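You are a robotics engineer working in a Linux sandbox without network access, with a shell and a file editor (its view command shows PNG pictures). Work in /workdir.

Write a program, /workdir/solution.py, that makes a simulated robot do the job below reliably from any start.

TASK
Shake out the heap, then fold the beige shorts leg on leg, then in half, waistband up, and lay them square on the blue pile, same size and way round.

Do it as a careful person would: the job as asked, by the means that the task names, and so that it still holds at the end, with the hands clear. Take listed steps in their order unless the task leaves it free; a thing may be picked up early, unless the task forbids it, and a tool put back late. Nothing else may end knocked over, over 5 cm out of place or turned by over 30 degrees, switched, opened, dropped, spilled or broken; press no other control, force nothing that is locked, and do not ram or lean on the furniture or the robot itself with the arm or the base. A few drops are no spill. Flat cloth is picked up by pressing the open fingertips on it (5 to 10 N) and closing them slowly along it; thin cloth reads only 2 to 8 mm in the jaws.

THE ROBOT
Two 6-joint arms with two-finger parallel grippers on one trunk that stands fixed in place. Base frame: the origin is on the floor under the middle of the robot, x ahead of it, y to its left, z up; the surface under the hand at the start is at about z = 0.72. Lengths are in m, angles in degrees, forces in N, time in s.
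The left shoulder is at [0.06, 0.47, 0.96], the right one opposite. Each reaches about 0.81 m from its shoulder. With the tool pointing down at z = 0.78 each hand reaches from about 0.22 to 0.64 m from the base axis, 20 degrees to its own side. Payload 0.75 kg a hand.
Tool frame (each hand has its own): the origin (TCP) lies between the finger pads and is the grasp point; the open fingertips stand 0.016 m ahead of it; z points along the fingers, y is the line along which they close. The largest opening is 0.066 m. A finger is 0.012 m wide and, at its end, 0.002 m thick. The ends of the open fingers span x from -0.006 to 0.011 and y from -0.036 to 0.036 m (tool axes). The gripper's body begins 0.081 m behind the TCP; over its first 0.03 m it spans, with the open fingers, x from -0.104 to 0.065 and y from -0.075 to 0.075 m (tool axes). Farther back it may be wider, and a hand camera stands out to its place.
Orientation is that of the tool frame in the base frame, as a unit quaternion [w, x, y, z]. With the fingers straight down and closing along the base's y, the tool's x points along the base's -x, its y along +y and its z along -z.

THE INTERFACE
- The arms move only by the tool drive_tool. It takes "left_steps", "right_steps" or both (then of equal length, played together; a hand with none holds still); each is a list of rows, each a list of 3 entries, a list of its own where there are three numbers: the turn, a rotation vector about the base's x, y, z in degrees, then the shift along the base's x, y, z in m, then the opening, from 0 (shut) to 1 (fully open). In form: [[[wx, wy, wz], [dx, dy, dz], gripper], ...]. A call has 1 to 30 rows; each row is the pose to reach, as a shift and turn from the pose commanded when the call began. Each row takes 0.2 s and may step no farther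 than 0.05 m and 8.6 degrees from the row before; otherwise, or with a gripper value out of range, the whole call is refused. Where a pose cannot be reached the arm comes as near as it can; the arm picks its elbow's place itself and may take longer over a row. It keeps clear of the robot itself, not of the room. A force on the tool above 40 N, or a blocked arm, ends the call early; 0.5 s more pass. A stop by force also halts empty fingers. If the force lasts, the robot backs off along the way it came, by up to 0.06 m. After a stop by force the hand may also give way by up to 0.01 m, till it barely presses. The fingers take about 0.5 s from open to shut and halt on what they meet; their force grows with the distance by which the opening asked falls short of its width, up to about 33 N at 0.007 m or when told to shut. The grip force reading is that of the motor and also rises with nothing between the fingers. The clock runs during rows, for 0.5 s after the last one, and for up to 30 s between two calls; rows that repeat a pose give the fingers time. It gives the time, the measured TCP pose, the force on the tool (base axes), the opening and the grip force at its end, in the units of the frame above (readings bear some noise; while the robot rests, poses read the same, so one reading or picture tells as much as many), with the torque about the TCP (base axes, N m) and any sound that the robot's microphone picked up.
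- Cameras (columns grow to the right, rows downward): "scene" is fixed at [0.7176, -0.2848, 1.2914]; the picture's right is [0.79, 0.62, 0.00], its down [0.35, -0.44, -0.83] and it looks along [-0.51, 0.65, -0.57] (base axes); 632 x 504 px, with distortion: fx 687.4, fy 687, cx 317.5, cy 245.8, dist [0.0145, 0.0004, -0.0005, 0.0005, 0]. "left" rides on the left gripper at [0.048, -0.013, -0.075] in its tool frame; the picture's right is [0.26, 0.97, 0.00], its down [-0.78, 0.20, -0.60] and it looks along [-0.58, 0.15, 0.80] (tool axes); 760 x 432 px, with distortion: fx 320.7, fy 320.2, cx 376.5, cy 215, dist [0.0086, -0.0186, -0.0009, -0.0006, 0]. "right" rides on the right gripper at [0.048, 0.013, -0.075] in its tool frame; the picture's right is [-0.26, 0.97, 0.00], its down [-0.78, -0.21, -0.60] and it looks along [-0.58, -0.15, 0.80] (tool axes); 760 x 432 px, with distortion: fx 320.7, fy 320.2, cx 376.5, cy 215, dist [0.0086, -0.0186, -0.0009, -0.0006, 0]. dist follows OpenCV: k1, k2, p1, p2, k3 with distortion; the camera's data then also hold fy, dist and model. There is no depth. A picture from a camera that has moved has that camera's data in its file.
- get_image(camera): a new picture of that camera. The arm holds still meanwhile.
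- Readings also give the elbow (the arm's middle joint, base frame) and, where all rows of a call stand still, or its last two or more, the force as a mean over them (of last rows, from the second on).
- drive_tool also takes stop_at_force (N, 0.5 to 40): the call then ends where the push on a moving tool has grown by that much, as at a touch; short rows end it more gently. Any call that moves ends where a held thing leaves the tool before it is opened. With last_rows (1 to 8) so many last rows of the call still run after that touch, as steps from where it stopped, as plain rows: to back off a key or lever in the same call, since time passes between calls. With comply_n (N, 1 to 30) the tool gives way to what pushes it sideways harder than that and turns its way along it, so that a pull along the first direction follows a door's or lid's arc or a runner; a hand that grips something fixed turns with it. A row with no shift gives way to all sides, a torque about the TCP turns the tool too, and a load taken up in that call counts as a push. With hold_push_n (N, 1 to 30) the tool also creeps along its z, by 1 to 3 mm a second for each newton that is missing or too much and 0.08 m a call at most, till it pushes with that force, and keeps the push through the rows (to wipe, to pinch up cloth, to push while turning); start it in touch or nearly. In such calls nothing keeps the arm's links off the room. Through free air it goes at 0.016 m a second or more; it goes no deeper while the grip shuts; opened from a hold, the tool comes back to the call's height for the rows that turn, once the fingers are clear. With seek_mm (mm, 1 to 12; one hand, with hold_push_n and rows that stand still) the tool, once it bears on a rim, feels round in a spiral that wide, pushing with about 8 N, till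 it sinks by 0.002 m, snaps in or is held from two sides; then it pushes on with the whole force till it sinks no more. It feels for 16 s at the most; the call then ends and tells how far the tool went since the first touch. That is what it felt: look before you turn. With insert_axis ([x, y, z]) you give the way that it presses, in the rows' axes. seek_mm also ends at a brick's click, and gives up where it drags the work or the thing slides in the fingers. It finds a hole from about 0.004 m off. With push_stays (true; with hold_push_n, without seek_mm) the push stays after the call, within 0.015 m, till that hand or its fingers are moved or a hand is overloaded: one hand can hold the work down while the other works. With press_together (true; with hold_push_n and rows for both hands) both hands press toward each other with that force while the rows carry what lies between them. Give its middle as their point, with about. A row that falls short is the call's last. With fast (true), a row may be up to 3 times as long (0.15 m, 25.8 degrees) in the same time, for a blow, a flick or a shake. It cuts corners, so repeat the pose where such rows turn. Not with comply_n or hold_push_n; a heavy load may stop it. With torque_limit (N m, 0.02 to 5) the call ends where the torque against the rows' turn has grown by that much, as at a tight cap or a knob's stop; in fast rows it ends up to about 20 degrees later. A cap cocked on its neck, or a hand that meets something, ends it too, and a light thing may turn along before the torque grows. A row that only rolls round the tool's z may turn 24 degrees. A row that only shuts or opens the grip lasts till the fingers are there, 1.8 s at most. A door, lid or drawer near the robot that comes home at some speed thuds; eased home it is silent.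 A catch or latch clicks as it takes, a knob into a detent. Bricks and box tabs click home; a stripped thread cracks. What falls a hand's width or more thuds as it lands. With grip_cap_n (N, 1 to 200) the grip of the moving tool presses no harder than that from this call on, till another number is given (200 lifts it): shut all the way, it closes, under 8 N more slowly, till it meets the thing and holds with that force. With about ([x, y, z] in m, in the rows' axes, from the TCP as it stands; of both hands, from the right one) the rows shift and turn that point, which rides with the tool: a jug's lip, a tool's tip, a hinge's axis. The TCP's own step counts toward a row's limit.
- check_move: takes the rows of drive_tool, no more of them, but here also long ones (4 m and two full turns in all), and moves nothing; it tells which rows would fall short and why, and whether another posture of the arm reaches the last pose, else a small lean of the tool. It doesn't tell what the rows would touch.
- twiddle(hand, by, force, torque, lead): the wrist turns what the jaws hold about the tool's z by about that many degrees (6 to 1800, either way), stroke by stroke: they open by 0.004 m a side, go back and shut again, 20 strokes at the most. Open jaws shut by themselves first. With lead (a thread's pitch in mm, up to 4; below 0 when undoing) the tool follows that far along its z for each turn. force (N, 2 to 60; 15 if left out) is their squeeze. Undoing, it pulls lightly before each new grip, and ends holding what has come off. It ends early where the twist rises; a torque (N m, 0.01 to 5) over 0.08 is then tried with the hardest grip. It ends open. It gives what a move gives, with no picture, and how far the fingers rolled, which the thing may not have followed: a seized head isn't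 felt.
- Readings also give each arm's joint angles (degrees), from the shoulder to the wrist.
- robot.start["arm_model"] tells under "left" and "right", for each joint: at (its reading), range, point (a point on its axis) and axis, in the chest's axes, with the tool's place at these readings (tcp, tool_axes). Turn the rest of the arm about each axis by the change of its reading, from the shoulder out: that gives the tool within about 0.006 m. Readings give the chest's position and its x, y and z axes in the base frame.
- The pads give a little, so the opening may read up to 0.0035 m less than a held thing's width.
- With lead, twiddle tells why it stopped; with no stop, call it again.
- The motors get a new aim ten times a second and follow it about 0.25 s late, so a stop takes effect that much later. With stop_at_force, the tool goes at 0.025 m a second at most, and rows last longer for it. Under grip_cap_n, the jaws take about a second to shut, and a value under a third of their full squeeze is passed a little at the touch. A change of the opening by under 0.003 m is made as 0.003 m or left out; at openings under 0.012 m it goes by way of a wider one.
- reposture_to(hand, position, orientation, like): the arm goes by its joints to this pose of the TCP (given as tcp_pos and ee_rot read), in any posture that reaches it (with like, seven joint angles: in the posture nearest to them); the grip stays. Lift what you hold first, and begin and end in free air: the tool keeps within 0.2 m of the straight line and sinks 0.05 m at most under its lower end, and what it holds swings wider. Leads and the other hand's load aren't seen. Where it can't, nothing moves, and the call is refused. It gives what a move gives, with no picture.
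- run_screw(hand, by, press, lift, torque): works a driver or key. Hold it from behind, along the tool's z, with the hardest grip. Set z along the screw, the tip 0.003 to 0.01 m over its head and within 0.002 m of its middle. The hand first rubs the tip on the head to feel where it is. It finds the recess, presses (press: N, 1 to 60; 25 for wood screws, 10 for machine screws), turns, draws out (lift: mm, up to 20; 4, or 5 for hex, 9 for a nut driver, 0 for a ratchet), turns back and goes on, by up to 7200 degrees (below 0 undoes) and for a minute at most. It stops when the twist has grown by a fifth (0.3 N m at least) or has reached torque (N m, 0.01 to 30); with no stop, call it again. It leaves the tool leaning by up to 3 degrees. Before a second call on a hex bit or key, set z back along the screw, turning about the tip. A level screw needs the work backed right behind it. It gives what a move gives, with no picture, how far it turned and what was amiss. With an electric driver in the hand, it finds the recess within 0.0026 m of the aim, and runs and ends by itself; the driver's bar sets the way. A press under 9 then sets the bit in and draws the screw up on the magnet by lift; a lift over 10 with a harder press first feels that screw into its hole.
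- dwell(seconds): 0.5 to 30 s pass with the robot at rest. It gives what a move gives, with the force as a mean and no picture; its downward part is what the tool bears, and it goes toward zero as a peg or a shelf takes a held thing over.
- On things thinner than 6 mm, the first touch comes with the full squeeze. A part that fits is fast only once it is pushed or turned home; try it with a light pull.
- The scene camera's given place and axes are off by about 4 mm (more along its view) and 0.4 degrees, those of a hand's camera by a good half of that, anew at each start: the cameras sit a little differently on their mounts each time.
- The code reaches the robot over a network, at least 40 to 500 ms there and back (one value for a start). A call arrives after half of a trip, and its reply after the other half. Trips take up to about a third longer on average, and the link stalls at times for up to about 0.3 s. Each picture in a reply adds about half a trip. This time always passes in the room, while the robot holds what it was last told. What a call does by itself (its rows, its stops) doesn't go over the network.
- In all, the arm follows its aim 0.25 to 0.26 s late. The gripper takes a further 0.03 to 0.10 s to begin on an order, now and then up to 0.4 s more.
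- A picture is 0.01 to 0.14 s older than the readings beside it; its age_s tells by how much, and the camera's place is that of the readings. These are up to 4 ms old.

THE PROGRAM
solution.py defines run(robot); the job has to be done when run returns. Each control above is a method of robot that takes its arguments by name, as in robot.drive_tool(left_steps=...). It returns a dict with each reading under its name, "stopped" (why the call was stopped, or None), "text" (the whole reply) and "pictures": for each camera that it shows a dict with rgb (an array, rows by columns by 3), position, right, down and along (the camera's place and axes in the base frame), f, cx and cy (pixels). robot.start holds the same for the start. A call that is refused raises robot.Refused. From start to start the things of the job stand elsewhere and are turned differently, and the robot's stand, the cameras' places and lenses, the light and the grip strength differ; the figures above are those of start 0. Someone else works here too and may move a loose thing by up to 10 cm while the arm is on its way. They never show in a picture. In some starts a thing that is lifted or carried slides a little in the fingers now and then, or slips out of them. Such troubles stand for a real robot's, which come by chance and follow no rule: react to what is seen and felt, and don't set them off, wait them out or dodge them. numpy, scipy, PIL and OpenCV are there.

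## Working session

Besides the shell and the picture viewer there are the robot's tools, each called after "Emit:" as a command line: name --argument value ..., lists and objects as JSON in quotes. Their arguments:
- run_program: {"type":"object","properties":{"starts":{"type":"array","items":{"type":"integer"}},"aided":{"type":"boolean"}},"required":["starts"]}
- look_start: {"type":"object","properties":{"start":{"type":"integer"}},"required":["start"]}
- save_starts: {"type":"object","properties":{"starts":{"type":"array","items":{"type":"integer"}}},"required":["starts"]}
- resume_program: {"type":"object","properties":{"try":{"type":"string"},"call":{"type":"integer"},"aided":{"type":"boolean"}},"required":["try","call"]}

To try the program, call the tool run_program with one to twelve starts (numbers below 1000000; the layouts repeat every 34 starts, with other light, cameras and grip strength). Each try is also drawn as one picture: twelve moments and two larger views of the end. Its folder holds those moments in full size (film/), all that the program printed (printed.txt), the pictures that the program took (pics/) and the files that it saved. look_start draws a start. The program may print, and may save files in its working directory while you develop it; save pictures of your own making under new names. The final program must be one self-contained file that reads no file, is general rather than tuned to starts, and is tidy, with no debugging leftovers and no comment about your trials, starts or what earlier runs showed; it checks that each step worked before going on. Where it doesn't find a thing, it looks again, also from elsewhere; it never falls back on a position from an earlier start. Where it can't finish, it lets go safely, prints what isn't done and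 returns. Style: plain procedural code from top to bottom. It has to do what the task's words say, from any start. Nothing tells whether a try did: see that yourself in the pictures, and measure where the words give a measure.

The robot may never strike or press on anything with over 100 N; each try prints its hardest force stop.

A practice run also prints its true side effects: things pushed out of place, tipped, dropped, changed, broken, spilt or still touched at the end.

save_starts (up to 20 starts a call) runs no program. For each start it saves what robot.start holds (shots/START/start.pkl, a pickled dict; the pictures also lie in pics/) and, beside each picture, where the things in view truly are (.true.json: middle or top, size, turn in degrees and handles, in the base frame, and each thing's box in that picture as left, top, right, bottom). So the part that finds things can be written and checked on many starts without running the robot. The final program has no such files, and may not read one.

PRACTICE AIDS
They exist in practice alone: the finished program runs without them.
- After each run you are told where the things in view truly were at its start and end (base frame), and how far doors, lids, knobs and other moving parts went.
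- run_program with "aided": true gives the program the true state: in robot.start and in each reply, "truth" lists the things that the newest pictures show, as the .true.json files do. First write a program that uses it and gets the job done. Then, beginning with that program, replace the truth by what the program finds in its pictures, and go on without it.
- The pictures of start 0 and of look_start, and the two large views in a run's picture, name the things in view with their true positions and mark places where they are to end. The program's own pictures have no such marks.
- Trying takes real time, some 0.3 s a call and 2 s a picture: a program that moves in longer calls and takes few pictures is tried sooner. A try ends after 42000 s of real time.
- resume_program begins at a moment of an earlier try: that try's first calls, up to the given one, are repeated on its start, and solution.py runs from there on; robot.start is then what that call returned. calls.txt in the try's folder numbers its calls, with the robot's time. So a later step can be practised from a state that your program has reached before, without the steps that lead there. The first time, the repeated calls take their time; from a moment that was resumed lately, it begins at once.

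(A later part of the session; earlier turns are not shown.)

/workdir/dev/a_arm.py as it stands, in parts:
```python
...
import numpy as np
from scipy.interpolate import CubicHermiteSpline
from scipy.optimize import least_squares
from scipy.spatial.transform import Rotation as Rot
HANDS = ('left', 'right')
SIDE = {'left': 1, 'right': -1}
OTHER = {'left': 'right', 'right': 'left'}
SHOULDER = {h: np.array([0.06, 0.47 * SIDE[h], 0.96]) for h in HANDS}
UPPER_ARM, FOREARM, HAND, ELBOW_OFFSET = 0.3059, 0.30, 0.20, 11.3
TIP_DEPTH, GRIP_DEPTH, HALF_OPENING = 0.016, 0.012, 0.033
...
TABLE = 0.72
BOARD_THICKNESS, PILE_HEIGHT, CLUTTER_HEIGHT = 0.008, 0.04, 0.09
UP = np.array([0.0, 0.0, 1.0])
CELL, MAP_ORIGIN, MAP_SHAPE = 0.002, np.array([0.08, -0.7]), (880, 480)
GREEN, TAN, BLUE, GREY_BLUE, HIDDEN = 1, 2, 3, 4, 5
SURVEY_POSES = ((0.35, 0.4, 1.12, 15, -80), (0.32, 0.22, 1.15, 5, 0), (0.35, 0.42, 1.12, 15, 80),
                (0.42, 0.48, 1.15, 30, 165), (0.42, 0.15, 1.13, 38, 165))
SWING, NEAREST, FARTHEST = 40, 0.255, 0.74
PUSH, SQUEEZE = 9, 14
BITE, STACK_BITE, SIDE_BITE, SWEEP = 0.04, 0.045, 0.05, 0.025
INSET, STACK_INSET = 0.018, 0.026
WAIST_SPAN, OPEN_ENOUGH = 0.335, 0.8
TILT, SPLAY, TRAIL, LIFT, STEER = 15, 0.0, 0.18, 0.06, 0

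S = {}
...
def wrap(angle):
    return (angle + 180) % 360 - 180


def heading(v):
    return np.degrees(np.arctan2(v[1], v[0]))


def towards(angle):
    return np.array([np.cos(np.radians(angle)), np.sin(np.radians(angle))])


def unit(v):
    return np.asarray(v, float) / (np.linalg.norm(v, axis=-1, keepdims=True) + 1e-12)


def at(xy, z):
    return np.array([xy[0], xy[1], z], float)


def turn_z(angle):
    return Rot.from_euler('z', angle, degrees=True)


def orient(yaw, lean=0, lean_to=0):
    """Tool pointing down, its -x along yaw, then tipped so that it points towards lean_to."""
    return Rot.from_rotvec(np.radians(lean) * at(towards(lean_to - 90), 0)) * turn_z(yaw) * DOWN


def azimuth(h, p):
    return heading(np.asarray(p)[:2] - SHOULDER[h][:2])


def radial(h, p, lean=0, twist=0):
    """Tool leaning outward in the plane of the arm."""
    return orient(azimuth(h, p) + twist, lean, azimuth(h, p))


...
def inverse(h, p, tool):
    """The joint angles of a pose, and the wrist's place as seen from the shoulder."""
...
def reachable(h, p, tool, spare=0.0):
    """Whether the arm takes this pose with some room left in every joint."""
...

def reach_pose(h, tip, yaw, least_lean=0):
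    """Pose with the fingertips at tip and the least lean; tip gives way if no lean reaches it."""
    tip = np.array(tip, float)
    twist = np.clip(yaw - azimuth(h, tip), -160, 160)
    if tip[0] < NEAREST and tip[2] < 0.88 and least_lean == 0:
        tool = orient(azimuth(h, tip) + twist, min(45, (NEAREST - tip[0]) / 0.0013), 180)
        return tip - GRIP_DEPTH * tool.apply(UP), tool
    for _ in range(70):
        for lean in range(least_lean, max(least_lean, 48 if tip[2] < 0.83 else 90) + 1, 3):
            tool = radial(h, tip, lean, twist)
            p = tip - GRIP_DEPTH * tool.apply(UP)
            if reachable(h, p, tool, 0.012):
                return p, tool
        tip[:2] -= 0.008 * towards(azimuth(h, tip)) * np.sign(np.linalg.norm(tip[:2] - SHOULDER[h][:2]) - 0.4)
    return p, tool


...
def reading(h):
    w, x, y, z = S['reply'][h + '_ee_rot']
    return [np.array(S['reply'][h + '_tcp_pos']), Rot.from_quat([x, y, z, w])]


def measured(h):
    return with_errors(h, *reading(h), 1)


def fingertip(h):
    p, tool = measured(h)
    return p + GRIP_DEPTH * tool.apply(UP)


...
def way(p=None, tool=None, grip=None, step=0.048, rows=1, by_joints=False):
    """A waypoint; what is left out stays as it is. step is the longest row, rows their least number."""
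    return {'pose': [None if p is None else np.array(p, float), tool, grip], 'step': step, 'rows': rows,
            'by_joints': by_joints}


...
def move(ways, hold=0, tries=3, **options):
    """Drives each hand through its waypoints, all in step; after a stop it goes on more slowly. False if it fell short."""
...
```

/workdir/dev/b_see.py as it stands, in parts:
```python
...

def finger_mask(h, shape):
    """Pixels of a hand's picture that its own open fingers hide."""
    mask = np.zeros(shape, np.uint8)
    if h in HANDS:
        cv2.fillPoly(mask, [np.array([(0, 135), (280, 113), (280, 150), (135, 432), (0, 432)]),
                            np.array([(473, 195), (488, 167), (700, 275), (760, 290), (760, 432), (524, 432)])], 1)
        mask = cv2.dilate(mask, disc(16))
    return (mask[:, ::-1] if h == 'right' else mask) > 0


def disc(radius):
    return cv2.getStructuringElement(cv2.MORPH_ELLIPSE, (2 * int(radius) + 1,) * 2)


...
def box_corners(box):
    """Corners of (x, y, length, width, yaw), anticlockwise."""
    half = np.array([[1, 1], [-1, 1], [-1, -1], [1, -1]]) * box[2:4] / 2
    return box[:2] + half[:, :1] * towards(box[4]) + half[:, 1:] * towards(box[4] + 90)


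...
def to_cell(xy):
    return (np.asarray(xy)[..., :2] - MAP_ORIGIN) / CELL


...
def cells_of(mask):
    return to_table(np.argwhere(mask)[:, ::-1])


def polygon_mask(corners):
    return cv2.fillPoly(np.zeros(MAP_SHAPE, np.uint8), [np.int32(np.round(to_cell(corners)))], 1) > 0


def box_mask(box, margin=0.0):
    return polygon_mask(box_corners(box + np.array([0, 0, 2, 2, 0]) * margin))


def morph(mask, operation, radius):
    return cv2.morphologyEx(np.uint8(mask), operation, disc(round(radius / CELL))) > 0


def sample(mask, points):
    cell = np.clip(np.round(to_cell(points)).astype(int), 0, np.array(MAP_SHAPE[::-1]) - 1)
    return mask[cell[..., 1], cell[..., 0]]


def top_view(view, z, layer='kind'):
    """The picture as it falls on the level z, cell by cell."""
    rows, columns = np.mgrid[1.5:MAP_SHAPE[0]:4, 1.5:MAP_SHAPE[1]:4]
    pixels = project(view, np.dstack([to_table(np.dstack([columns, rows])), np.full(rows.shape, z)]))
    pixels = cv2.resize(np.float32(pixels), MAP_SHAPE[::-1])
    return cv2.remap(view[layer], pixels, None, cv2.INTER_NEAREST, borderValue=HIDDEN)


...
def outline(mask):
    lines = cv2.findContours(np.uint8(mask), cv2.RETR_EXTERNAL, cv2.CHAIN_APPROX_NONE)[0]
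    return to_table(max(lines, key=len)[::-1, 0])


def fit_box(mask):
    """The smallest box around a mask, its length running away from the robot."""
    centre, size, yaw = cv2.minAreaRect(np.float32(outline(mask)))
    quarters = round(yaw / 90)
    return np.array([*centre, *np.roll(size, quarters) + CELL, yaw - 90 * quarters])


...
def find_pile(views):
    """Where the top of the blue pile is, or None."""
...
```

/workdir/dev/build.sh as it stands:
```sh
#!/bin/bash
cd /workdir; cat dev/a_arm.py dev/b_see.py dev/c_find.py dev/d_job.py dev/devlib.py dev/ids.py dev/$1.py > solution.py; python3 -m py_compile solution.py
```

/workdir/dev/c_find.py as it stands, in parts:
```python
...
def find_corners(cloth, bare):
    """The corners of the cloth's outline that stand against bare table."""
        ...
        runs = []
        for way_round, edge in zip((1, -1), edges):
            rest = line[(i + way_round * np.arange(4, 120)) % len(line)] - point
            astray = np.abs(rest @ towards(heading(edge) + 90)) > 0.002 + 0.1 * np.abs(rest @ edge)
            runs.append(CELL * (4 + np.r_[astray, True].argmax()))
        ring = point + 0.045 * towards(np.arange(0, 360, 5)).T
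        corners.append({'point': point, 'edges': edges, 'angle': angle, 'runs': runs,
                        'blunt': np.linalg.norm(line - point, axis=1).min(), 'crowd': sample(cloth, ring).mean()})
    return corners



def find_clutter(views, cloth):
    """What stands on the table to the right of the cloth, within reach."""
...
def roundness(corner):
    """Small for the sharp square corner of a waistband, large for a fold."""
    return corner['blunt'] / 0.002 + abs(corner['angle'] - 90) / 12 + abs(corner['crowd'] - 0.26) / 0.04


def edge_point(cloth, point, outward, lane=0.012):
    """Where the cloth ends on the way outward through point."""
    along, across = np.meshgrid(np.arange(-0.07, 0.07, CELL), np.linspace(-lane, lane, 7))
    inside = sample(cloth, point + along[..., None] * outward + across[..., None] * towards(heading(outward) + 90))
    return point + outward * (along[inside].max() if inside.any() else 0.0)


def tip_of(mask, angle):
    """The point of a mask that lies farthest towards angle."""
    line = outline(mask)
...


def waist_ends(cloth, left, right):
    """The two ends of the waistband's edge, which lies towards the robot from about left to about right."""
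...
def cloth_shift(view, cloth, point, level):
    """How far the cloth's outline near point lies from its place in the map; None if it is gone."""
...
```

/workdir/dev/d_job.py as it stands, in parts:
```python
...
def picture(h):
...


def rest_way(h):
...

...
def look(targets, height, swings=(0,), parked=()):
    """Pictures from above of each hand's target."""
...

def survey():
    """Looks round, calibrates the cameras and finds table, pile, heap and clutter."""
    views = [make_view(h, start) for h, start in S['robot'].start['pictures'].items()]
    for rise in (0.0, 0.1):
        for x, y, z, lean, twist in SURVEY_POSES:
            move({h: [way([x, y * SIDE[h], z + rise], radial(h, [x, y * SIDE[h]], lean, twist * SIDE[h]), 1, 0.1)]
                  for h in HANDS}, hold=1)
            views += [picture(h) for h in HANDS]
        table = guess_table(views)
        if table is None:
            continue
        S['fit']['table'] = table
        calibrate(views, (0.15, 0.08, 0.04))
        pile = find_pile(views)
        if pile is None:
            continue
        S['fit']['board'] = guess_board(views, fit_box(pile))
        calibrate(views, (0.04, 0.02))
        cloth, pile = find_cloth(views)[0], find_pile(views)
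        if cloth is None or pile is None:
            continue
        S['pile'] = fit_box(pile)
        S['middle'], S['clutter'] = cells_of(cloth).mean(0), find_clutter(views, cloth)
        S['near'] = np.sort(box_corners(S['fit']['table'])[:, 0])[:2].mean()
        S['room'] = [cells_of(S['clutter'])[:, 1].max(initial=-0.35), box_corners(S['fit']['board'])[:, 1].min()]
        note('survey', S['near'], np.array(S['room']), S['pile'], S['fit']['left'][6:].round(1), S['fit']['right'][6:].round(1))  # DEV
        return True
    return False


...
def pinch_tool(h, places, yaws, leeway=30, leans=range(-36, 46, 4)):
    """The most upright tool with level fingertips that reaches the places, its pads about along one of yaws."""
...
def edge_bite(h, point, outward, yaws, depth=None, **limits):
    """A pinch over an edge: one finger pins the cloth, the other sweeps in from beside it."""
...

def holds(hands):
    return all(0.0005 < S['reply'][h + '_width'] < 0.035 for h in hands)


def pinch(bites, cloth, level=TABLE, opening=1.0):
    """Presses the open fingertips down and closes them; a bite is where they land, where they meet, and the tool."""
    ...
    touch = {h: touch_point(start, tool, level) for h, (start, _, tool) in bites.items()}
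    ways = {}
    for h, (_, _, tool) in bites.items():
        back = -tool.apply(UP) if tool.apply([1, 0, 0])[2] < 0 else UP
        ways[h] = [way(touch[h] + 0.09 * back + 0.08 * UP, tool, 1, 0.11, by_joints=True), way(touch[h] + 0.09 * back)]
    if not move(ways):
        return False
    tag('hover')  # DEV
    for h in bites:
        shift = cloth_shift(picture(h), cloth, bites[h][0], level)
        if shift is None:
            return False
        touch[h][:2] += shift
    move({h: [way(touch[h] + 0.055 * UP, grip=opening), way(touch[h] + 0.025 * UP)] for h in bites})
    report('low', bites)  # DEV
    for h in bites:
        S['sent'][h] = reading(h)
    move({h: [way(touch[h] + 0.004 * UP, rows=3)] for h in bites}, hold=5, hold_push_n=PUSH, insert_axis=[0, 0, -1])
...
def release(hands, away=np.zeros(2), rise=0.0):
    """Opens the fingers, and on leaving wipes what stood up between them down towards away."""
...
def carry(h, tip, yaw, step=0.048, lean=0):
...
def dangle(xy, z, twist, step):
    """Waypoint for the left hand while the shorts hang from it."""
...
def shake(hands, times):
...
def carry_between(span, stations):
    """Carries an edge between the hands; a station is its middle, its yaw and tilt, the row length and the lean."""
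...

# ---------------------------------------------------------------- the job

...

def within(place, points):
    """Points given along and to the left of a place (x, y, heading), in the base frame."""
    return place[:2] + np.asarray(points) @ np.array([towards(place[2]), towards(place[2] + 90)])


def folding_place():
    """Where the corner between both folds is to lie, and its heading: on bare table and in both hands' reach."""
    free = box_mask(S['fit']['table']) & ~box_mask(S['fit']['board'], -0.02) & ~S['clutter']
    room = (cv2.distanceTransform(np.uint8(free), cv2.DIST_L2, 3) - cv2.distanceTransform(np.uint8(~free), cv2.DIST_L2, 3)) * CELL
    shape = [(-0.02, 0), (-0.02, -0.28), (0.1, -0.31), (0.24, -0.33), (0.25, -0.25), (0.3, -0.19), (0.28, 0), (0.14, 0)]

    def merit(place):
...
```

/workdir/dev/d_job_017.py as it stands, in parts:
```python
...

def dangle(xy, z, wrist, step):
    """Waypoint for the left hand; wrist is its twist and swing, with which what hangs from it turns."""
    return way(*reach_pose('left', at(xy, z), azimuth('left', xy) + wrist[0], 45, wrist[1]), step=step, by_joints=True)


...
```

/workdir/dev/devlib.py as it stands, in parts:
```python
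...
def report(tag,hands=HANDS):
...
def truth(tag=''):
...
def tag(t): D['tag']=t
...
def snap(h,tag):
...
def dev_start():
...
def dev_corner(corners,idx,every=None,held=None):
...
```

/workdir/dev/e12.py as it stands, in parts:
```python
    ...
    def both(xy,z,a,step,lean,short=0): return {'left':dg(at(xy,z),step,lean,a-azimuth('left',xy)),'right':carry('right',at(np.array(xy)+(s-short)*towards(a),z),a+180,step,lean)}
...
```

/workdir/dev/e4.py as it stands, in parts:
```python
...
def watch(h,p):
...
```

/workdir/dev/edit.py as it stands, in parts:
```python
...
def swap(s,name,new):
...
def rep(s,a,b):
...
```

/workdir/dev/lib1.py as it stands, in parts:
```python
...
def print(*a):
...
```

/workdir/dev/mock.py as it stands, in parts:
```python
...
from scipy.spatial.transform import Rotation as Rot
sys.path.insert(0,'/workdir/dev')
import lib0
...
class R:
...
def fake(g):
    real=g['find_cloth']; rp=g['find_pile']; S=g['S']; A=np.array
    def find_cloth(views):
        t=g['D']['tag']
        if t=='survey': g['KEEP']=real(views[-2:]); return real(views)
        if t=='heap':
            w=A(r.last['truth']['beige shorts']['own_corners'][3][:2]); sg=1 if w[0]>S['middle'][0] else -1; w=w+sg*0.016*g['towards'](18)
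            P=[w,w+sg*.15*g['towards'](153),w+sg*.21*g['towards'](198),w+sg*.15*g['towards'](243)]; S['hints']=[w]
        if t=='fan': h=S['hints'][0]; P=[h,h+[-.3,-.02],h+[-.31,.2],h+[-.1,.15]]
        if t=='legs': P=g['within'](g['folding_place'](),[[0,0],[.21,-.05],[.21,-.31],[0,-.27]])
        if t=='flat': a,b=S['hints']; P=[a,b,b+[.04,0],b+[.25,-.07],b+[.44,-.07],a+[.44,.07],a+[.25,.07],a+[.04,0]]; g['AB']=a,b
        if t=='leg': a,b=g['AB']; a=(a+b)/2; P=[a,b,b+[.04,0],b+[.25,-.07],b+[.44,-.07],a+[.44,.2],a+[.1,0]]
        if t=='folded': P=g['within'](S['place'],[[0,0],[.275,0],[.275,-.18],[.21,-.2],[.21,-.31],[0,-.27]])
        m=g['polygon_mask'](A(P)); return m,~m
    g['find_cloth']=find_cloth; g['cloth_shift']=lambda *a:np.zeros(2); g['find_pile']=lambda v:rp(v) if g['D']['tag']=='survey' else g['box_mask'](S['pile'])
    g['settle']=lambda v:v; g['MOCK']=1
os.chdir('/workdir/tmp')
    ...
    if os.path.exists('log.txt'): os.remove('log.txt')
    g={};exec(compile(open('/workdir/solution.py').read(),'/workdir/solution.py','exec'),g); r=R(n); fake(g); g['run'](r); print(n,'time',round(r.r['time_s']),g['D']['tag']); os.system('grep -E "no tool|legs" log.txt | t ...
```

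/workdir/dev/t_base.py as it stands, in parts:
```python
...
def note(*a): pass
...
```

```bash
cd /workdir/dev; cp d_job.py d_job_018.py; cp a_arm.py a_arm_018.py; cat edit.py; cat > ../tmp/ed.py <<'E'
import sys; sys.path.insert(0,'/workdir/dev')
from edit import *
s=open('a_arm.py').read()
s=rep(s,"from scipy.interpolate import CubicHermiteSpline\n","")
s=rep(s,"SWING, NEAREST, FARTHEST = 40, 0.255, 0.74","SWING, NEAREST, FARTHEST = 40, 0.255, 0.695")
s=rep(s,"BITE, STACK_BITE, SIDE_BITE, SWEEP = 0.04, 0.045, 0.05, 0.025","BITE, STACK_BITE, SWEEP = 0.04, 0.045, 0.025")
s=rep(s,"WAIST_SPAN, OPEN_ENOUGH = 0.335, 0.8\nTILT, SPLAY, TRAIL, LIFT, STEER = 15, 0.0, 0.18, 0.06, 0",
"WAIST_SPAN, STROKE, TILT, DRAW_BACK, LOW = 0.35, 0.36, 13, 0.11, 0.86\nHEM_CORNER = np.array([0.21, -0.31])\nWRISTS = ((100, -30), (120, -50), (70, -10))\nTOW_GRIPS = ((112, 180), (-125, 180), (-55, -90))")
s=swap(s,'reach_pose','''def reach_pose(h, tip, yaw, least_lean=0, swing=0):
    """Pose with the fingertips at tip and the least lean; tip gives way, upward or inward, if no lean reaches it."""
    tip = np.array(tip, float)
    twist = np.clip(yaw - azimuth(h, tip), -160, 160)
    if tip[0] < NEAREST and tip[2] < 0.88 and least_lean == 0:
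        tool = orient(azimuth(h, tip) + twist, min(45, (NEAREST - tip[0]) / 0.0013), 180)
        return tip - GRIP_DEPTH * tool.apply(UP), tool
    for _ in range(70):
        for lean in range(least_lean, max(least_lean, int(np.interp(tip[2], (0.755, 0.85), (48, 90)))) + 1, 3):
            tool = orient(azimuth(h, tip) + twist, lean, azimuth(h, tip) + swing)
            p = tip - GRIP_DEPTH * tool.apply(UP)
            if reachable(h, p, tool, 0.012):
                return p, tool
        outward = towards(azimuth(h, tip)) * np.sign(distance(h, tip) - 0.4)
        tip += 0.008 * (UP if tip[2] < 0.8 and distance(h, tip) > 0.4 else at(-outward, 0))
    return p, tool
''')
s=rep(s,'def radial(h, p,','''def distance(h, p):
    return np.linalg.norm(np.asarray(p)[:2] - SHOULDER[h][:2])


def radial(h, p,''')
s=rep(s,'def turn_z(angle):','''def within(place, points):
    """Points given along and to the left of a place (x, y, heading), in the base frame."""
    return place[:2] + np.asarray(points) @ np.array([towards(place[2]), towards(place[2] + 90)])


def seen_from(place, points):
    """Points of the base frame, along and to the left of a place."""
    return (np.asarray(points) - place[:2]) @ np.array([towards(place[2]), towards(place[2] + 90)]).T


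def turn_z(angle):''')
open('a_arm.py','w').write(s)

s=open('b_see.py').read()
s=swap(s,'finger_mask','''def finger_mask(h, shape):
    """Pixels of a hand's picture that its own fingers hide."""
    mask = np.zeros(shape, np.uint8)
    if h in HANDS:
        fingers = OPEN_FINGERS if S['reply'][h + '_width'] > HALF_OPENING else SHUT_FINGERS
        mask = cv2.dilate(cv2.fillPoly(mask, [np.array(finger) for finger in fingers], 1), disc(16))
    return (mask[:, ::-1] if h == 'right' else mask) > 0
''')
s=rep(s,'def sample(mask, points):','''def depth_in(mask):
    """How far inside the mask each cell lies; below zero outside."""
    inside, outside = (cv2.distanceTransform(np.uint8(part), cv2.DIST_L2, 5) for part in (mask, ~mask))
    return (inside - outside) * CELL


def sample(mask, points):''')
open('b_see.py','w').write(s)
s=open('a_arm.py').read()
s=rep(s,"SURVEY_POSES =","""OPEN_FINGERS = (((0, 135), (280, 113), (280, 150), (135, 432), (0, 432)),
                ((473, 195), (488, 167), (700, 275), (760, 290), (760, 432), (524, 432)))
SHUT_FINGERS = (((700, 432), (696, 305), (540, 246), (481, 212), (380, 146), (253, 190), (177, 172), (115, 250), (105, 432)),)
SURVEY_POSES =""")
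open('a_arm.py','w').write(s)

s=open('c_find.py').read()
s=s.replace("return corners\n\n\n\n","return corners\n\n\n").rstrip('\n')+'''


def square_up(cloth, pile, guess):
    """The place from which the cloth's outline looks most like the pile's, that outline, and the mean gap between both."""
    line, depth, goal, fits = outline(cloth), depth_in(pile), fit_box(pile)[[0, 1, 4]], []
    for turn in guess + np.arange(-15, 15.1, 0.5):
        shape = seen_from(np.array([0, 0, turn]), line)
        middle = (shape.min(0) + shape.max(0)) / 2
        gap = np.minimum(np.abs(sample(depth, within(goal, shape - middle))), 0.04).mean()
        fits.append((np.r_[within(np.array([0, 0, turn]), middle), turn], shape - middle, gap))
    return min(fits, key=lambda fit: fit[2])


def find_shape(views, shape, guess, pile):
    """The place near guess at which cloth of this outline lies, on the table or on the pile."""
    level = TABLE + 0.012 + PILE_HEIGHT * sample(pile, within(guess, 0.7 * shape)).mean()
    seen = np.zeros(MAP_SHAPE, np.float32)
    for view in views:
        kind, eye = top_view(view, level), view['place']
        board, top = (polygon_mask(eye[:2] + (line - eye[:2]) * (eye[2] - level) / (eye[2] - TABLE - height))
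                      for line, height in ((box_corners(S['fit']['board']), BOARD_THICKNESS), (outline(pile), PILE_HEIGHT)))
        wood = morph(board & ~top, cv2.MORPH_DILATE, 0.008)
        seen += (np.float32((kind == TAN) & ~wood) - np.isin(kind, (GREEN, BLUE, GREY_BLUE))) / len(views)
    half, span, fits = 125, 25, []
    patch = cv2.getRectSubPix(seen, (2 * (half + span) + 1,) * 2, tuple(to_cell(guess)))
    shifts = (np.mgrid[:2 * span + 1, :2 * span + 1][::-1].reshape(2, -1).T - span) * CELL
    for turn in range(-20, 21):
        line = np.int32(np.round(within(np.array([half, half, guess[2] + turn]), shape / CELL)))
        stencil = cv2.fillPoly(np.zeros((2 * half + 1,) * 2, np.float32), [line], 1)
        score = cv2.matchTemplate(patch, stencil, cv2.TM_CCORR).ravel() - (shifts ** 2).sum(1) / CELL ** 2 - turn ** 2
        fits.append((score.max(), guess + np.r_[shifts[score.argmax()], turn]))
    return max(fits, key=lambda fit: fit[0])[1]
'''
open('c_find.py','w').write(s)

s=open('d_job.py').read()
s=rep(s,"def holds(hands):",'''def corner_bite(h, corner, **limits):
    """A pinch across the tip of a corner."""
    inward = unit(sum(corner['edges']))
    place = corner['point'] + inward * (0.018 + corner['blunt'])
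    return [place, place + 0.003 * inward, pinch_tool(h, [place], [heading(inward)], 50, **limits)]


def holds(hands):''')
s=rep(s,"    for h in bites:\n        shift = cloth_shift(picture(h), cloth, bites[h][0], level)","    for h in bites if level == TABLE else ():\n        shift = cloth_shift(picture(h), cloth, bites[h][0], level)")
s=swap(s,'dangle','''def dangle(xy, z, wrist, step):
    """Waypoint for the left hand while the shorts hang from it; wrist is its twist and its swing."""
    return way(*reach_pose('left', at(xy, z), azimuth('left', xy) + wrist[0], 42, wrist[1]), step=step, by_joints=True)
''')
head=s[:s.index('# ---------------------------------------------------------------- the job')]
s=head+'''def fling(span, lane, tilt, ending):
    """Shakes what hangs between the hands, swings it out along the lane and draws it back to the lane's start."""
    far = max((s for s in np.arange(0.2, 0.42, 0.01)
               if all(distance(h, within(lane, (s, SIDE[h] * span / 2))) < FARTHEST for h in HANDS)), default=0.2)
    stroke = min(STROKE, far + lane[0] - 0.19)
    track = [(far - stroke, 1.31, 0.08, 57), (far, 1.27, stroke / 2.9, 66), (far + 0.008, 1.265, 0.1, 66),
             (far + 0.008, 1.16, 0.12, 63), (far - 0.03, 1.06, 0.12, 54)] + ending
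    stations = [(at(within(lane, (s, 0)), z), lane[2], tilt, step, lean) for s, z, step, lean in track]
    if not (carry_between(span, stations[:1]) and shake(HANDS, 3)):
        return False
    snap('scene', 'spread'); note('fling', lane, float(far), float(stroke))  # DEV
    return carry_between(span, stations[1:])


def peek(lean_to):
    """Tips the left hand about its fingertips so that its camera looks down past what it holds."""
    tip, tool = S['left'][0] + GRIP_DEPTH * S['left'][1].apply(UP), orient(lean_to + 162, 66, lean_to)
    move({'left': [way(tip - GRIP_DEPTH * tool.apply(UP), tool, rows=3)]}, hold=1)
    return picture('left')


def put_down():
    """Lays whatever the hands still hold on the middle of the table, and lets go."""
    x, y = max(0.33, S['near'] + 0.12), np.clip(S['room'][0] + 0.22, 0.02, 0.14)
    if holds(HANDS):
        span = np.linalg.norm(fingertip('left') - fingertip('right'))
        carry_between(span, [([0.5, y, 1.2], 0, 0, 0.07, 54), ([x, y, TABLE + 0.03], 0, 0, 0.05, 33)])
    else:
        for h in HANDS:
            if holds([h]):
                tips = [0.45, y - 0.12 * SIDE[h], 1.25], [0.45, y, 0.95], [0.42, y + 0.1 * SIDE[h], TABLE + 0.05]
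                move({OTHER[h]: [rest_way(OTHER[h])]})
                move({h: [carry(h, tip, -90 * SIDE[h], 0.07) for tip in tips]})
    held = [h for h in HANDS if holds([h])]
    if held:
        S['hints'], S['middle'] = [fingertip(held[-1])[:2]], np.array([x + 0.1, y])
        release(held)


# ---------------------------------------------------------------- shaking out

def take_first_corner():
    """The left hand pinches the corner of the heap that looks most like one of the waistband's."""
    for attempt in range(4):
        tag('heap')  # DEV
        cloth, bare = find_cloth(look({'left': S['middle']}, 0.42 + 0.04 * attempt, (0, SWING), ['right']))
        if cloth is None:
            continue
        S['middle'] = cells_of(cloth).mean(0)
        corners = sorted(find_corners(cloth, bare), key=lambda corner: roundness(corner) + 60 * min(
            [np.linalg.norm(corner['point'] - hint) for hint in S['hints']], default=0))
        dev_corner(corners, (2, 3))  # DEV
        bites = [bite for bite in (corner_bite('left', corner) for corner in corners[:3]) if bite[2] is not None]
        if bites and pinch({'left': bites[0]}, cloth, opening=0.72):
            return True
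    return False


def far_corners(cloth, bare, goal):
    """The corners near goal that may end the waistband, whose other end the left hand holds."""
    held, found = fingertip('left'), []
    for corner in find_corners(cloth, bare):
        span, to_hand = np.linalg.norm(at(corner['point'], TABLE) - held), unit(held[:2] - corner['point'])
        if (0.26 < span < 0.38 and max(edge @ to_hand for edge in corner['edges']) > 0.3
                and np.linalg.norm(corner['point'] - goal) < 0.13 and roundness(corner) < 8):
            found.append(corner)
    dev_corner(sorted(found, key=roundness), (2, 3), find_corners(cloth, bare), held)  # DEV
    return sorted(found, key=roundness)


def take_second_corner():
    """Shakes the shorts from the left hand, lays them out in a curve, and pinches the waistband's far corner."""
    goal = np.array([max(0.33, S['near'] + 0.14), np.clip(S['room'][0] + 0.11, 0.05, 0.08)])
    curve = (((-0.033, 0.295), 1.37, 0.1), ((-0.043, 0.32), 1.26, 0.08), ((0.06, 0.04), 1.09, 0.07),
             ((0.1, -0.072), 1.02, 0.06), ((0.2, -0.077), 0.95, 0.05), ((0.275, -0.07), 0.875, 0.04), ((0.285, 0.03), 0.87, 0.05))
    for wrist in WRISTS:
        here, twist = S['left'][0], -inverse('left', *S['left'][:2])[0][5]
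        move({'left': [dangle(here[:2], here[2] + 0.1, (twist, 0), 0.05), dangle(goal + [0.055, 0.05], 1.41, wrist, 0.08)],
              'right': [way(), rest_way('right')]})
        if not shake(['left'], 2):
            return False
        dev_hang()  # DEV
        move({'left': [dangle(goal + offset, z, wrist, step) for offset, z, step in curve]})
        S['hints'], S['middle'], views = [fingertip('left')[:2]], goal + [0.1, 0.08], []
        if not holds(['left']):
            return False
        for aim, height in ((goal - [0.01, 0.075], 0.4), (goal + [0.04, -0.145], 0.45)):
            tag('fan')  # DEV
            views += look({'right': aim}, height)
            cloth, bare = find_cloth(views)
            for corner in far_corners(cloth, bare, goal)[:1] if cloth is not None else ():
                if pinch({'right': corner_bite('right', corner, leans=range(24, 46, 4))}, cloth, opening=0.72):
                    S['facing'] = {'left': -90, 'right': 90}
                    return holds(HANDS)
                views = []
        tag('x')  # DEV
        move({'right': [rest_way('right')]})
    return False


def lay_flat():
    """Flings the shorts out by their waistband; gives where they lie, the waistband's ends and how open they are."""
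    x, y = max(0.31, S['near'] + 0.08), np.clip(S['room'][0] + 0.27, 0.04, 0.2)
    laid = (carry_between(WAIST_SPAN - 0.05, [([0.36, y, 1.0], 0, 0, 0.06, 30)])
            and fling(WAIST_SPAN, np.array([x, y, 0]), 0,
                      [(0.13, 0.86, 0.07, 27), (0.03, 0.77, 0.045, 0), (0, TABLE + 0.012, 0.03, 0)]))
    S['hints'], S['middle'] = [fingertip(h)[:2] + [-0.03, INSET * SIDE[h]] for h in HANDS], np.array([x + 0.1, y])
    if not laid:
        return None
    release(HANDS, np.array([-0.9, 0.0]))
    tag('flat')  # DEV
    cloth, bare = find_cloth(look({'left': [x + 0.12, y + 0.16], 'right': [x + 0.12, y - 0.16]}, 0.52))
    if cloth is None:
        return None
    left, right = S['hints'] = waist_ends(cloth, *S['hints'])
    shape = [(0.0, 0.18), (0.2, 0.24), (0.4, 0.24), (0.4, -0.24), (0.2, -0.24), (0.0, -0.18)]
    covered = 1 - bare[polygon_mask(within(np.r_[(left + right) / 2, heading(left - right) - 90], shape))].mean()
    note('flat', left, right, float(np.linalg.norm(left - right)), float(covered)); truth('flat')  # DEV
    return cloth, left, right, covered


def shake_out():
    """From the heap to shorts that lie open with their waistband towards the robot."""
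    if not (take_first_corner() and take_second_corner()):
        return None
    for least_waist, least_cover in ((0.372, 0.88), (0.362, 0.85), (0.35, 0.8), (0.35, 0.8)):
        flat = lay_flat()
        if flat is None:
            return None
        cloth, left, right, covered = flat
        if covered > least_cover and least_waist < np.linalg.norm(left - right) < 0.41:
            return cloth, left, right
        across = unit(left - right)
        bites = {h: edge_bite(h, end - SIDE[h] * across * INSET, towards(heading(across) + 90), [heading(-SIDE[h] * across)])
                 for h, end in zip(HANDS, (left, right))}
        if S['reply']['time_s'] > 150: return None  # DEV
        if covered < 0.55 or not pinch(bites, cloth):
            return None
    return None


# ---------------------------------------------------------------- folding

def pinch_doubled(cloth, left, right):
    """Both hands take the doubled waistband, whose ends lie about at left and right."""
    across, outward, bites = unit(left - right), towards(heading(left - right) + 90), {}
    for h, end, inset, leans in (('left', left, INSET, range(20, 33, 4)), ('right', right, STACK_INSET, range(28, 46, 4))):
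        end = edge_point(cloth, end - 0.03 * SIDE[h] * across, outward)
        end = edge_point(cloth, end - 0.02 * outward, SIDE[h] * across, 0.006)
        place = edge_point(cloth, end - inset * SIDE[h] * across, outward)
        bites[h] = edge_bite(h, place, outward, [heading(across)], STACK_BITE, leeway=10, leans=leans)
        note('doubled', h, place)  # DEV
    return pinch(bites, cloth)


def fold_legs(cloth, left, right):
    """Lays the waistband's left end on its right one and takes it up doubled, so that leg falls on leg."""
    across, down = unit(left - right), towards(heading(left - right) - 90)
    if not pinch({'left': edge_bite('left', left - INSET * across, -down, [heading(across)])}, cloth):
        return False
    centre, radius = (left + right) / 2 - 0.003 * across, np.linalg.norm(left - right) / 2 - INSET + 0.003
    arc = [(centre + across * radius * towards(a)[0] + down * (BITE + 0.02 * towards(a)[1]), 0.85 * radius * towards(a)[1], a)
           for a in range(30, 181, 30)]
    move({'left': [carry('left', at(xy, TABLE + 0.02 + rise), heading(across) - a, 0.045) for xy, rise, a in arc]})
    S['hints'] = [right]
    if not holds(['left']):
        return False
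    release(['left'], -0.85 * down, 0.01)
    for attempt in range(3):
        tag('leg')  # DEV
        cloth, _ = find_cloth(look({'left': (centre + right) / 2 + 0.04 * down}, 0.36 + 0.04 * attempt, parked=['right']))
        truth('leg')  # DEV
        if cloth is not None and pinch_doubled(cloth, centre, right):
            return True
    return False


def folding_place():
    """Where the corner between both folds is to lie, and its heading: on bare table and in both hands' reach."""
    room = depth_in(box_mask(S['fit']['table']) & ~box_mask(S['fit']['board'], -0.02) & ~S['clutter'])
    shape = [(-0.03, 0), (-0.02, -0.28), (0.1, -0.31), (0.22, -0.33), (0.32, -0.32), (0.42, -0.31), (0.42, -0.06),
             (0.28, 0), (0.14, 0)]

    def merit(place):
        margins = np.r_[sample(room, within(place, shape)).min(), 0.735 - distance('right', within(place, (0.22, -0.155))),
                        within(place, (-DRAW_BACK, -0.155))[0] - 0.115, place[0] - 0.23]
        return -np.exp(-margins / 0.02).sum() - abs(place[2] + 10) / 100 - place[0]

    return max((np.array([x, y, turn]) for x in np.arange(0.25, 0.37, 0.015) for y in np.arange(0.06, 0.33, 0.015)
                for turn in range(-20, 11, 5)), key=merit)


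def lay_legs(place, span):
    """Flings the doubled legs out, hung askew so that they spread; gives where the fold belongs and how far they are off."""
    hands = np.r_[within(place, (-DRAW_BACK, -INSET - span / 2)), place[2]]
    if not fling(span, hands - [0, 0, TILT], TILT, [(0.13, LOW, 0.07, 36), (0, 0.97, 0.04, 36)]):
        return None, np.inf
    snap('scene', 'z'); report('laid'); tag('legs')  # DEV
    cloth, _ = find_cloth([peek(place[2] - 58)])
    if cloth is None:
        return place, np.inf
    legs, corner = cells_of(cloth), seen_from(hands, within(place, HEM_CORNER))
    legs = legs[np.linalg.norm(seen_from(hands, legs) - corner, axis=1) < 0.17]
    if len(legs) < 200:
        return place, np.inf
    turn = np.degrees((np.percentile(seen_from(hands, legs)[:, 1], 0.5) - corner[1]) / corner[0])
    hands[2] += np.clip(turn, -12, 12)
    short = corner[0] - np.percentile(seen_from(hands, legs)[:, 0], 98)
    note('legs', TILT, LOW, place, 'turn', turn, 'short', short, 'H', seen_from(place, np.array(dev_corners())[:2, :2]))  # DEV
    return np.r_[within(hands, (DRAW_BACK - np.clip(short, -0.04, 0.04), INSET + span / 2)), hands[2]], max(abs(turn) / 12, abs(short) / 0.04)


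def fold_half():
    """Lays the legs on the table and the waistband over them; gives the place of the corner between both folds."""
    span, aim = np.linalg.norm(fingertip('left') - fingertip('right')) + 0.008, folding_place()
    for attempt in range(3):
        globals().update(LAYS[attempt])  # DEV
        place, miss = lay_legs(aim, span)
        miss = 9  # DEV
        if place is None or miss < 1:
            break
    over = ((0.05, 0.95, TILT / 2, 0.04), (0.165, 0.86, 0, 0.035), (0.22, TABLE + 0.028, 0, 0.03))
    if place is None or not carry_between(span, [(at(within(place, (u, -INSET - span / 2)), z), place[2], tilt, step, 33)
                                                 for u, z, tilt, step in over]):
        return None
    report('over'); note('place', place)  # DEV
    S['hints'], S['middle'] = [within(place, (0.27, -0.18))], within(place, (0.13, -0.14))
    release(HANDS, towards(place[2]), 0.005)
    return place


# ---------------------------------------------------------------- stacking

def see_pile():
    """Where the pile's top is now, or None."""
    tag('pile')  # DEV
    for height in (0.56, 0.62):
        pile = find_pile(look({'left': S['pile'][:2]}, height, (SWING, 0), ['right']))
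        if pile is not None:
            S['fit']['board'][:2] += (fit_box(pile) - S['pile'])[:2]
            S['pile'] = fit_box(pile)
            note('pile', S['pile'], TR.get('folded blue shorts'))  # DEV
            return pile
    return None


def tow_path(lead, place, goal):
    """Where to draw the point lead so that the cloth trails from place to goal: the points, its places, and the miss."""
    grip = seen_from(place, lead)
    trail = np.linalg.norm(grip) + 0.012 / np.linalg.norm(grip)

    def follow(x):
        points, turns = [lead], [place[2]]
        for steer in np.interp(np.linspace(0, 5, 20), range(6), x[1:]):
            points.append(points[-1] + x[0] / 20 * towards(turns[-1] + heading(grip) + steer))
            turns.append(turns[-1] + np.degrees(x[0] / 20 * towards(steer)[1] / trail))
        last = np.r_[within(np.r_[points[-1], turns[-1]], -grip), turns[-1]]
        return np.c_[points, turns], (last - goal) * [1, 1, 0.003]

    length = np.linalg.norm((goal - place)[:2]) + 0.01
    best = least_squares(lambda x: np.r_[follow(x)[1] / 0.003, x[1:] / 60, x[0] / 0.3], np.r_[length, np.linspace(-30, 30, 6)],
                         bounds=([0] + [-60] * 6, [1.7 * length + 0.05] + [60] * 6), x_scale=[0.1] + [20] * 6, max_nfev=30)
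    track, miss = follow(best.x)
    return track, np.linalg.norm(miss)


def tow_bite(cloth, place, corner, side):
    """A pinch over one side of the folded shorts, next to one of their corners; both are named by their heading."""
    tip, outward = tip_of(cloth, place[2] + corner), towards(place[2] + side)
    along = unit(place[:2] - tip - outward * ((place[:2] - tip) @ outward))
    return edge_bite('left', edge_point(cloth, tip + 0.032 * along, outward), outward,
                     [place[2] + side - 90, place[2] + side + 90], 0.042)


def tow(shape, place, pile):
    """Draws the folded shorts by one corner till they lie on the pile, steering by the right hand's camera."""
    goal, cloth, slope = S['pile'][[0, 1, 4]], polygon_mask(within(place, shape)), depth_in(box_mask(S['pile']))
    on_pile = sample(pile, place)
    bites = [(tow_bite(cloth, place, *grip), grip[1]) for grip in (TOW_GRIPS if on_pile else TOW_GRIPS[:1])]
    bite, side = min(bites, key=lambda choice: tow_path(choice[0][1], place, goal)[1] + (choice[0][2] is None))
    note('tow', place, goal, [round(tow_path(b[1], place, goal)[1], 3) for b, _ in bites], bite[1])  # DEV
    if not pinch({'left': bite}, cloth, TABLE + PILE_HEIGHT * on_pile):
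        return place
    grip, yaw = seen_from(place, bite[1]), heading(S['left'][1].apply([-1, 0, 0]))
    yaw = azimuth('left', bite[1]) + wrap(yaw - azimuth('left', bite[1])) - place[2]
    tag('carry')  # DEV
    for rows in (14, 20, 20) if on_pile else (9, 10, 13, 20, 20):
        lead = fingertip('left')[:2]
        track, miss = tow_path(lead, place, goal)
        if np.linalg.norm(track[-1, :2] - lead) < 0.005 or not holds(['left']):
            break
        stops = track[rows:0:-max(1, int(0.035 / np.linalg.norm(track[1, :2] - lead)))][::-1]
        heights = TABLE + np.interp(sample(slope, stops), (-0.12, -0.06), (0.035, PILE_HEIGHT + LIFT))
        move({'left': [carry('left', at(stop, z), yaw + stop[2]) for stop, z in zip(stops, heights)]})
        guess = np.r_[within(np.r_[fingertip('left')[:2], stops[-1, 2]], -seen_from(place, lead)), stops[-1, 2]]
        place = find_shape([watch(guess[:2])], shape, guess, pile)
        note('towed', float(miss), 'aim', stops[-1], 'hand', fingertip('left'), 'guess', guess, 'seen', place, 'grip', seen_from(place, fingertip('left')[:2]) - grip)  # DEV
    move({'left': [carry('left', at(within(place, grip), TABLE + PILE_HEIGHT + 0.014), yaw + place[2], 0.02)]})
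    release(['left'], towards(place[2] + side))
    return place


def stack(shape, place, pile):
    """Brings the folded shorts onto the pile and squares them up; gives how far their corners are off."""
    goal = S['pile'][[0, 1, 4]]
    for attempt in range(4):
        guess = tow(shape, place, pile)
        tag('end')  # DEV
        place = find_shape(look({'left': guess[:2]}, 0.56, (SWING, 0), ['right']), shape, guess, pile)
        miss = np.abs(seen_from(goal, within(place, shape)) - shape).max()
        note('stacked', place - goal, float(miss)); truth('end'); snap('scene', 'final')  # DEV
        if attempt == 1 or S['reply']['time_s'] > 245: break  # DEV
        if miss < 0.013 + 0.002 * attempt:
            break
    return miss


# ---------------------------------------------------------------- the job

def do_job():
    """Gives None when the job is done, else what is left undone."""
    if not survey():
        return 'the table, the pile or the heap was not found, so the shorts are neither folded nor stacked'
    for attempt in range(3):
        flat = shake_out()
        corner = fold_half() if flat and fold_legs(*flat) else None
        if corner is None:
            put_down()
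            if S['reply']['time_s'] > 100: return 'dev stop'  # DEV
            continue
        tag('folded')  # DEV
        cloth, _ = find_cloth(look({'left': S['middle']}, 0.52, (0, SWING), ['right']))
        truth('folded')  # DEV
        pile = see_pile()
        if pile is None:
            return 'the pile was not found again, so the folded shorts lie on the table'
        if cloth is None:
            continue
        place, shape, gap = square_up(cloth, pile, corner[2])
        oversize = np.ptp(shape, axis=0) - S['pile'][2:4]
        note('folded', place, 'oversize', oversize, 'gap', float(gap), 'A', seen_from(corner, within(place, [shape[:, 0].min(), shape[:, 1].max()])))  # DEV
        miss = stack(shape, place, pile)
        if miss > 0.025:
            return 'the folded shorts lie %.0f cm off the pile' % (100 * miss)
        if np.abs(oversize).max() > 0.025:
            return 'the folded shorts differ from the size of the pile by %.0f cm' % (100 * np.abs(oversize).max())
        return None
    return 'the shorts could not be folded, and they are not on the pile'


def run(robot):
    S.update(robot=robot, reply=robot.start, hints=[], facing={},
             fit={'scene': np.zeros(6), 'left': np.zeros(12), 'right': np.zeros(12)})
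    S['sent'] = {h: reading(h) for h in HANDS}
    for h in HANDS:
        S[h] = measured(h) + [1.0]
    dev_start()  # DEV
    undone = do_job()
    if undone:
        print('Not done: %s.' % undone)
'''
s=rep(s,"def survey():",'''def watch(xy):
    """A picture of xy from the right hand, which stays high on its own side."""
    wrist = at(SHOULDER['right'][:2] + 0.465 * towards(azimuth('right', xy) - 4), 1.29)
    tool = radial('right', wrist, 8 + np.degrees(np.arctan2(distance('right', xy) - 0.53, 0.52)), -162)
    if (tool * S['right'][1].inv()).magnitude() > np.radians(5):
        move({'right': [way(wrist + HAND * tool.apply(UP), tool, 1, 0.12, by_joints=True)]}, hold=1)
    return picture('right')


def survey():''')
open('d_job.py','w').write(s)
E
python3 ../tmp/ed.py
cat > e15.py <<'E'
STARTS=[0,1,6,8,12,14,10,21,3,5,17,27]
LA=[dict(TILT=13,LOW=0.86),dict(TILT=13,LOW=1.0),dict(TILT=19,LOW=0.86),dict(TILT=8,LOW=0.86)]
def variant(v): return dict(STROKE=(0.3,0.37)[v%2],LAYS=[LA[(v+1)%4],LA[(v+2)%4],LA[(0,0,2)[v%3]]],LIFT=(0.022,0.04)[v//2%2])
def dev_corners(): return TR['beige shorts']['own_corners'] if 'beige shorts' in TR else np.zeros((4,3))
def dev_hang():
    t=snap('scene','hang')
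    if t: c=np.array(t['own_corners']); note('hang W2az',round(heading(c[2]-c[3])),'H1',round(heading(c[0]-c[3])),'H2',round(heading(c[1]-c[3])))
E
python3 - <<'E'
s=open('mock.py').read()
s=s.replace("P=[h,h+[-.3,-.02],h+[-.31,.2],h+[-.1,.15]]","P=[h+[0,-.1],h+[-.285,-.02],h+[-.24,.2],h+[-.1,.15]]")
s=s.replace("g['within'](S['place'],","g['within'](g['folding_place'](),")
s=s.replace("g['settle']=lambda v:v;","g['settle']=lambda v:v; g['find_shape']=lambda v,sh,gs,p:gs+A([.012,-.012,-3])*(g['D']['tag']=='end');")
s=s.replace('"no tool|legs" log.txt | tail -2','"no tool|] (place|tow |stacked|fling)" log.txt | uniq -f1 | cut -c1-150')
open('mock.py','w').write(s)
E
cd ..; dev/build.sh e15; python3 dev/mock.py 0 6 21 5 2>&1 | head -80
```

```text
import re
def swap(s,name,new):
    m=re.search(r'^def %s\(.*?(?=^def |^# ----|\Z)'%name,s,re.S|re.M); assert m,name
    return s[:m.start()]+(new.strip('\n')+'\n\n\n' if new else '')+s[m.end():]
def rep(s,a,b):
    assert s.count(a)==1,(s.count(a),a)
    return s.replace(a,b)
[2|59.2] fling [0.31, 0.148, 0.0] 0.28 0.3
[2|107.7] fling [0.17, 0.207, -23.0] 0.41 0.3
[2|117.4] fling [0.17, 0.207, -29.0] 0.41 0.3
[3|127.5] fling [0.17, 0.207, -23.0] 0.41 0.3
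[3|137.5] place [0.29, 0.288, -8.927]
[3|150.1] tow [0.404, 0.109, -9.927] [0.408, 0.543, 13.536] [np.float64(0.019)] [0.324, 0.246]
[3|184.4] stacked [0.002, -0.01, -6.139] 0.026
[3|184.4] tow [0.41, 0.533, 7.397] [0.408, 0.543, 13.536] [np.float64(0.014), np.float64(0.02), np.float64(0.019)] [0.292, 0.64]
[4|208.3] stacked [0.006, -0.02, -6.579] 0.038
[2|60.0] fling [0.31, 0.2, 0.0] 0.23 0.3
[2|107.9] fling [0.215, 0.012, -18.0] 0.33 0.3
[2|117.8] fling [0.215, 0.012, -23.0] 0.31 0.3
[3|127.7] fling [0.215, 0.012, -29.0] 0.29 0.3
[3|137.5] place [0.335, 0.093, -9.133]
[3|150.5] tow [0.449, -0.086, -9.133] [0.404, 0.634, 11.739] [np.float64(0.0)] [0.368, 0.053]
[3|185.6] stacked [0.012, -0.012, -3.108] 0.022
[3|185.6] tow [0.416, 0.622, 8.63] [0.404, 0.634, 11.739] [np.float64(0.005), np.float64(0.019), np.float64(0.019)] [0.296, 0.73]
[4|209.3] stacked [0.014, -0.017, -4.678] 0.031
[2|59.6] fling [0.31, 0.2, 0.0] 0.23 0.35
[2|107.9] fling [0.223, -0.007, -28.0] 0.27 0.303
[3|136.9] place [0.351, 0.063, -14.141]
[3|149.9] tow [0.448, -0.125, -14.641] [0.402, 0.651, -3.27] [np.float64(0.0)] [0.379, 0.02]
[3|184.6] stacked [0.012, -0.012, -3.144] 0.021
[3|184.6] tow [0.414, 0.639, -6.414] [0.402, 0.651, -3.27] [np.float64(0.002), np.float64(0.019), np.float64(0.019)] [0.325, 0.774]
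[3|209.1] stacked [0.012, -0.012, -3.964] 0.024
[2|59.6] fling [0.31, 0.04, 0.0] 0.35 0.37
[2|105.5] fling [0.2, 0.072, -29.0] 0.35 0.36
[2|115.4] fling [0.2, 0.072, -18.0] 0.39 0.37
[3|125.5] fling [0.2, 0.072, -23.0] 0.37 0.37
[3|135.5] place [0.321, 0.152, -9.098]
[3|148.1] tow [0.434, -0.026, -9.598] [0.44, 0.372, -21.251] [np.float64(0.0)] [0.354, 0.113]
[3|181.0] stacked [0.012, -0.011, -3.247] 0.024
[3|181.0] tow [0.452, 0.361, -24.497] [0.44, 0.372, -21.251] [np.float64(0.004), np.float64(0.017), np.float64(0.019)] [0.408, 0.516]
[3|204.5] stacked [0.018, -0.014, -3.856] 0.033
   compute 2.0 heap
Not done: the folded shorts lie 4 cm off the pile.
0 time 209 end
   compute 2.0 heap
6 t 112.2 legs unreach left [0.23  0.099 0.981] [ -62.64019398  -10.63616631  142.37461567   19.42851181  -17.43794934
 -174.70003114]
6 t 122.1 legs unreach left [0.236 0.095 0.988] [ -61.74997578  -10.61209485  140.60941187   23.92657186  -16.02037734
 -178.80414737]
6 t 132.0 legs unreach left [0.242 0.09  0.996] [-61.09064252 -10.33700485 138.34113569  28.90032563 -14.41136919
 176.45661402]
Not done: the folded shorts lie 3 cm off the pile.
6 time 210 end
   compute 1.9 heap
21 time 210 end
   compute 1.9 heap
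5 t 119.9 legs unreach left [0.221 0.157 0.987] [-57.15377755 -22.49715596 152.32649067  33.29984592 -18.37336231
 175.08061919]
Not done: the folded shorts lie 3 cm off the pile.
5 time 205 end
```

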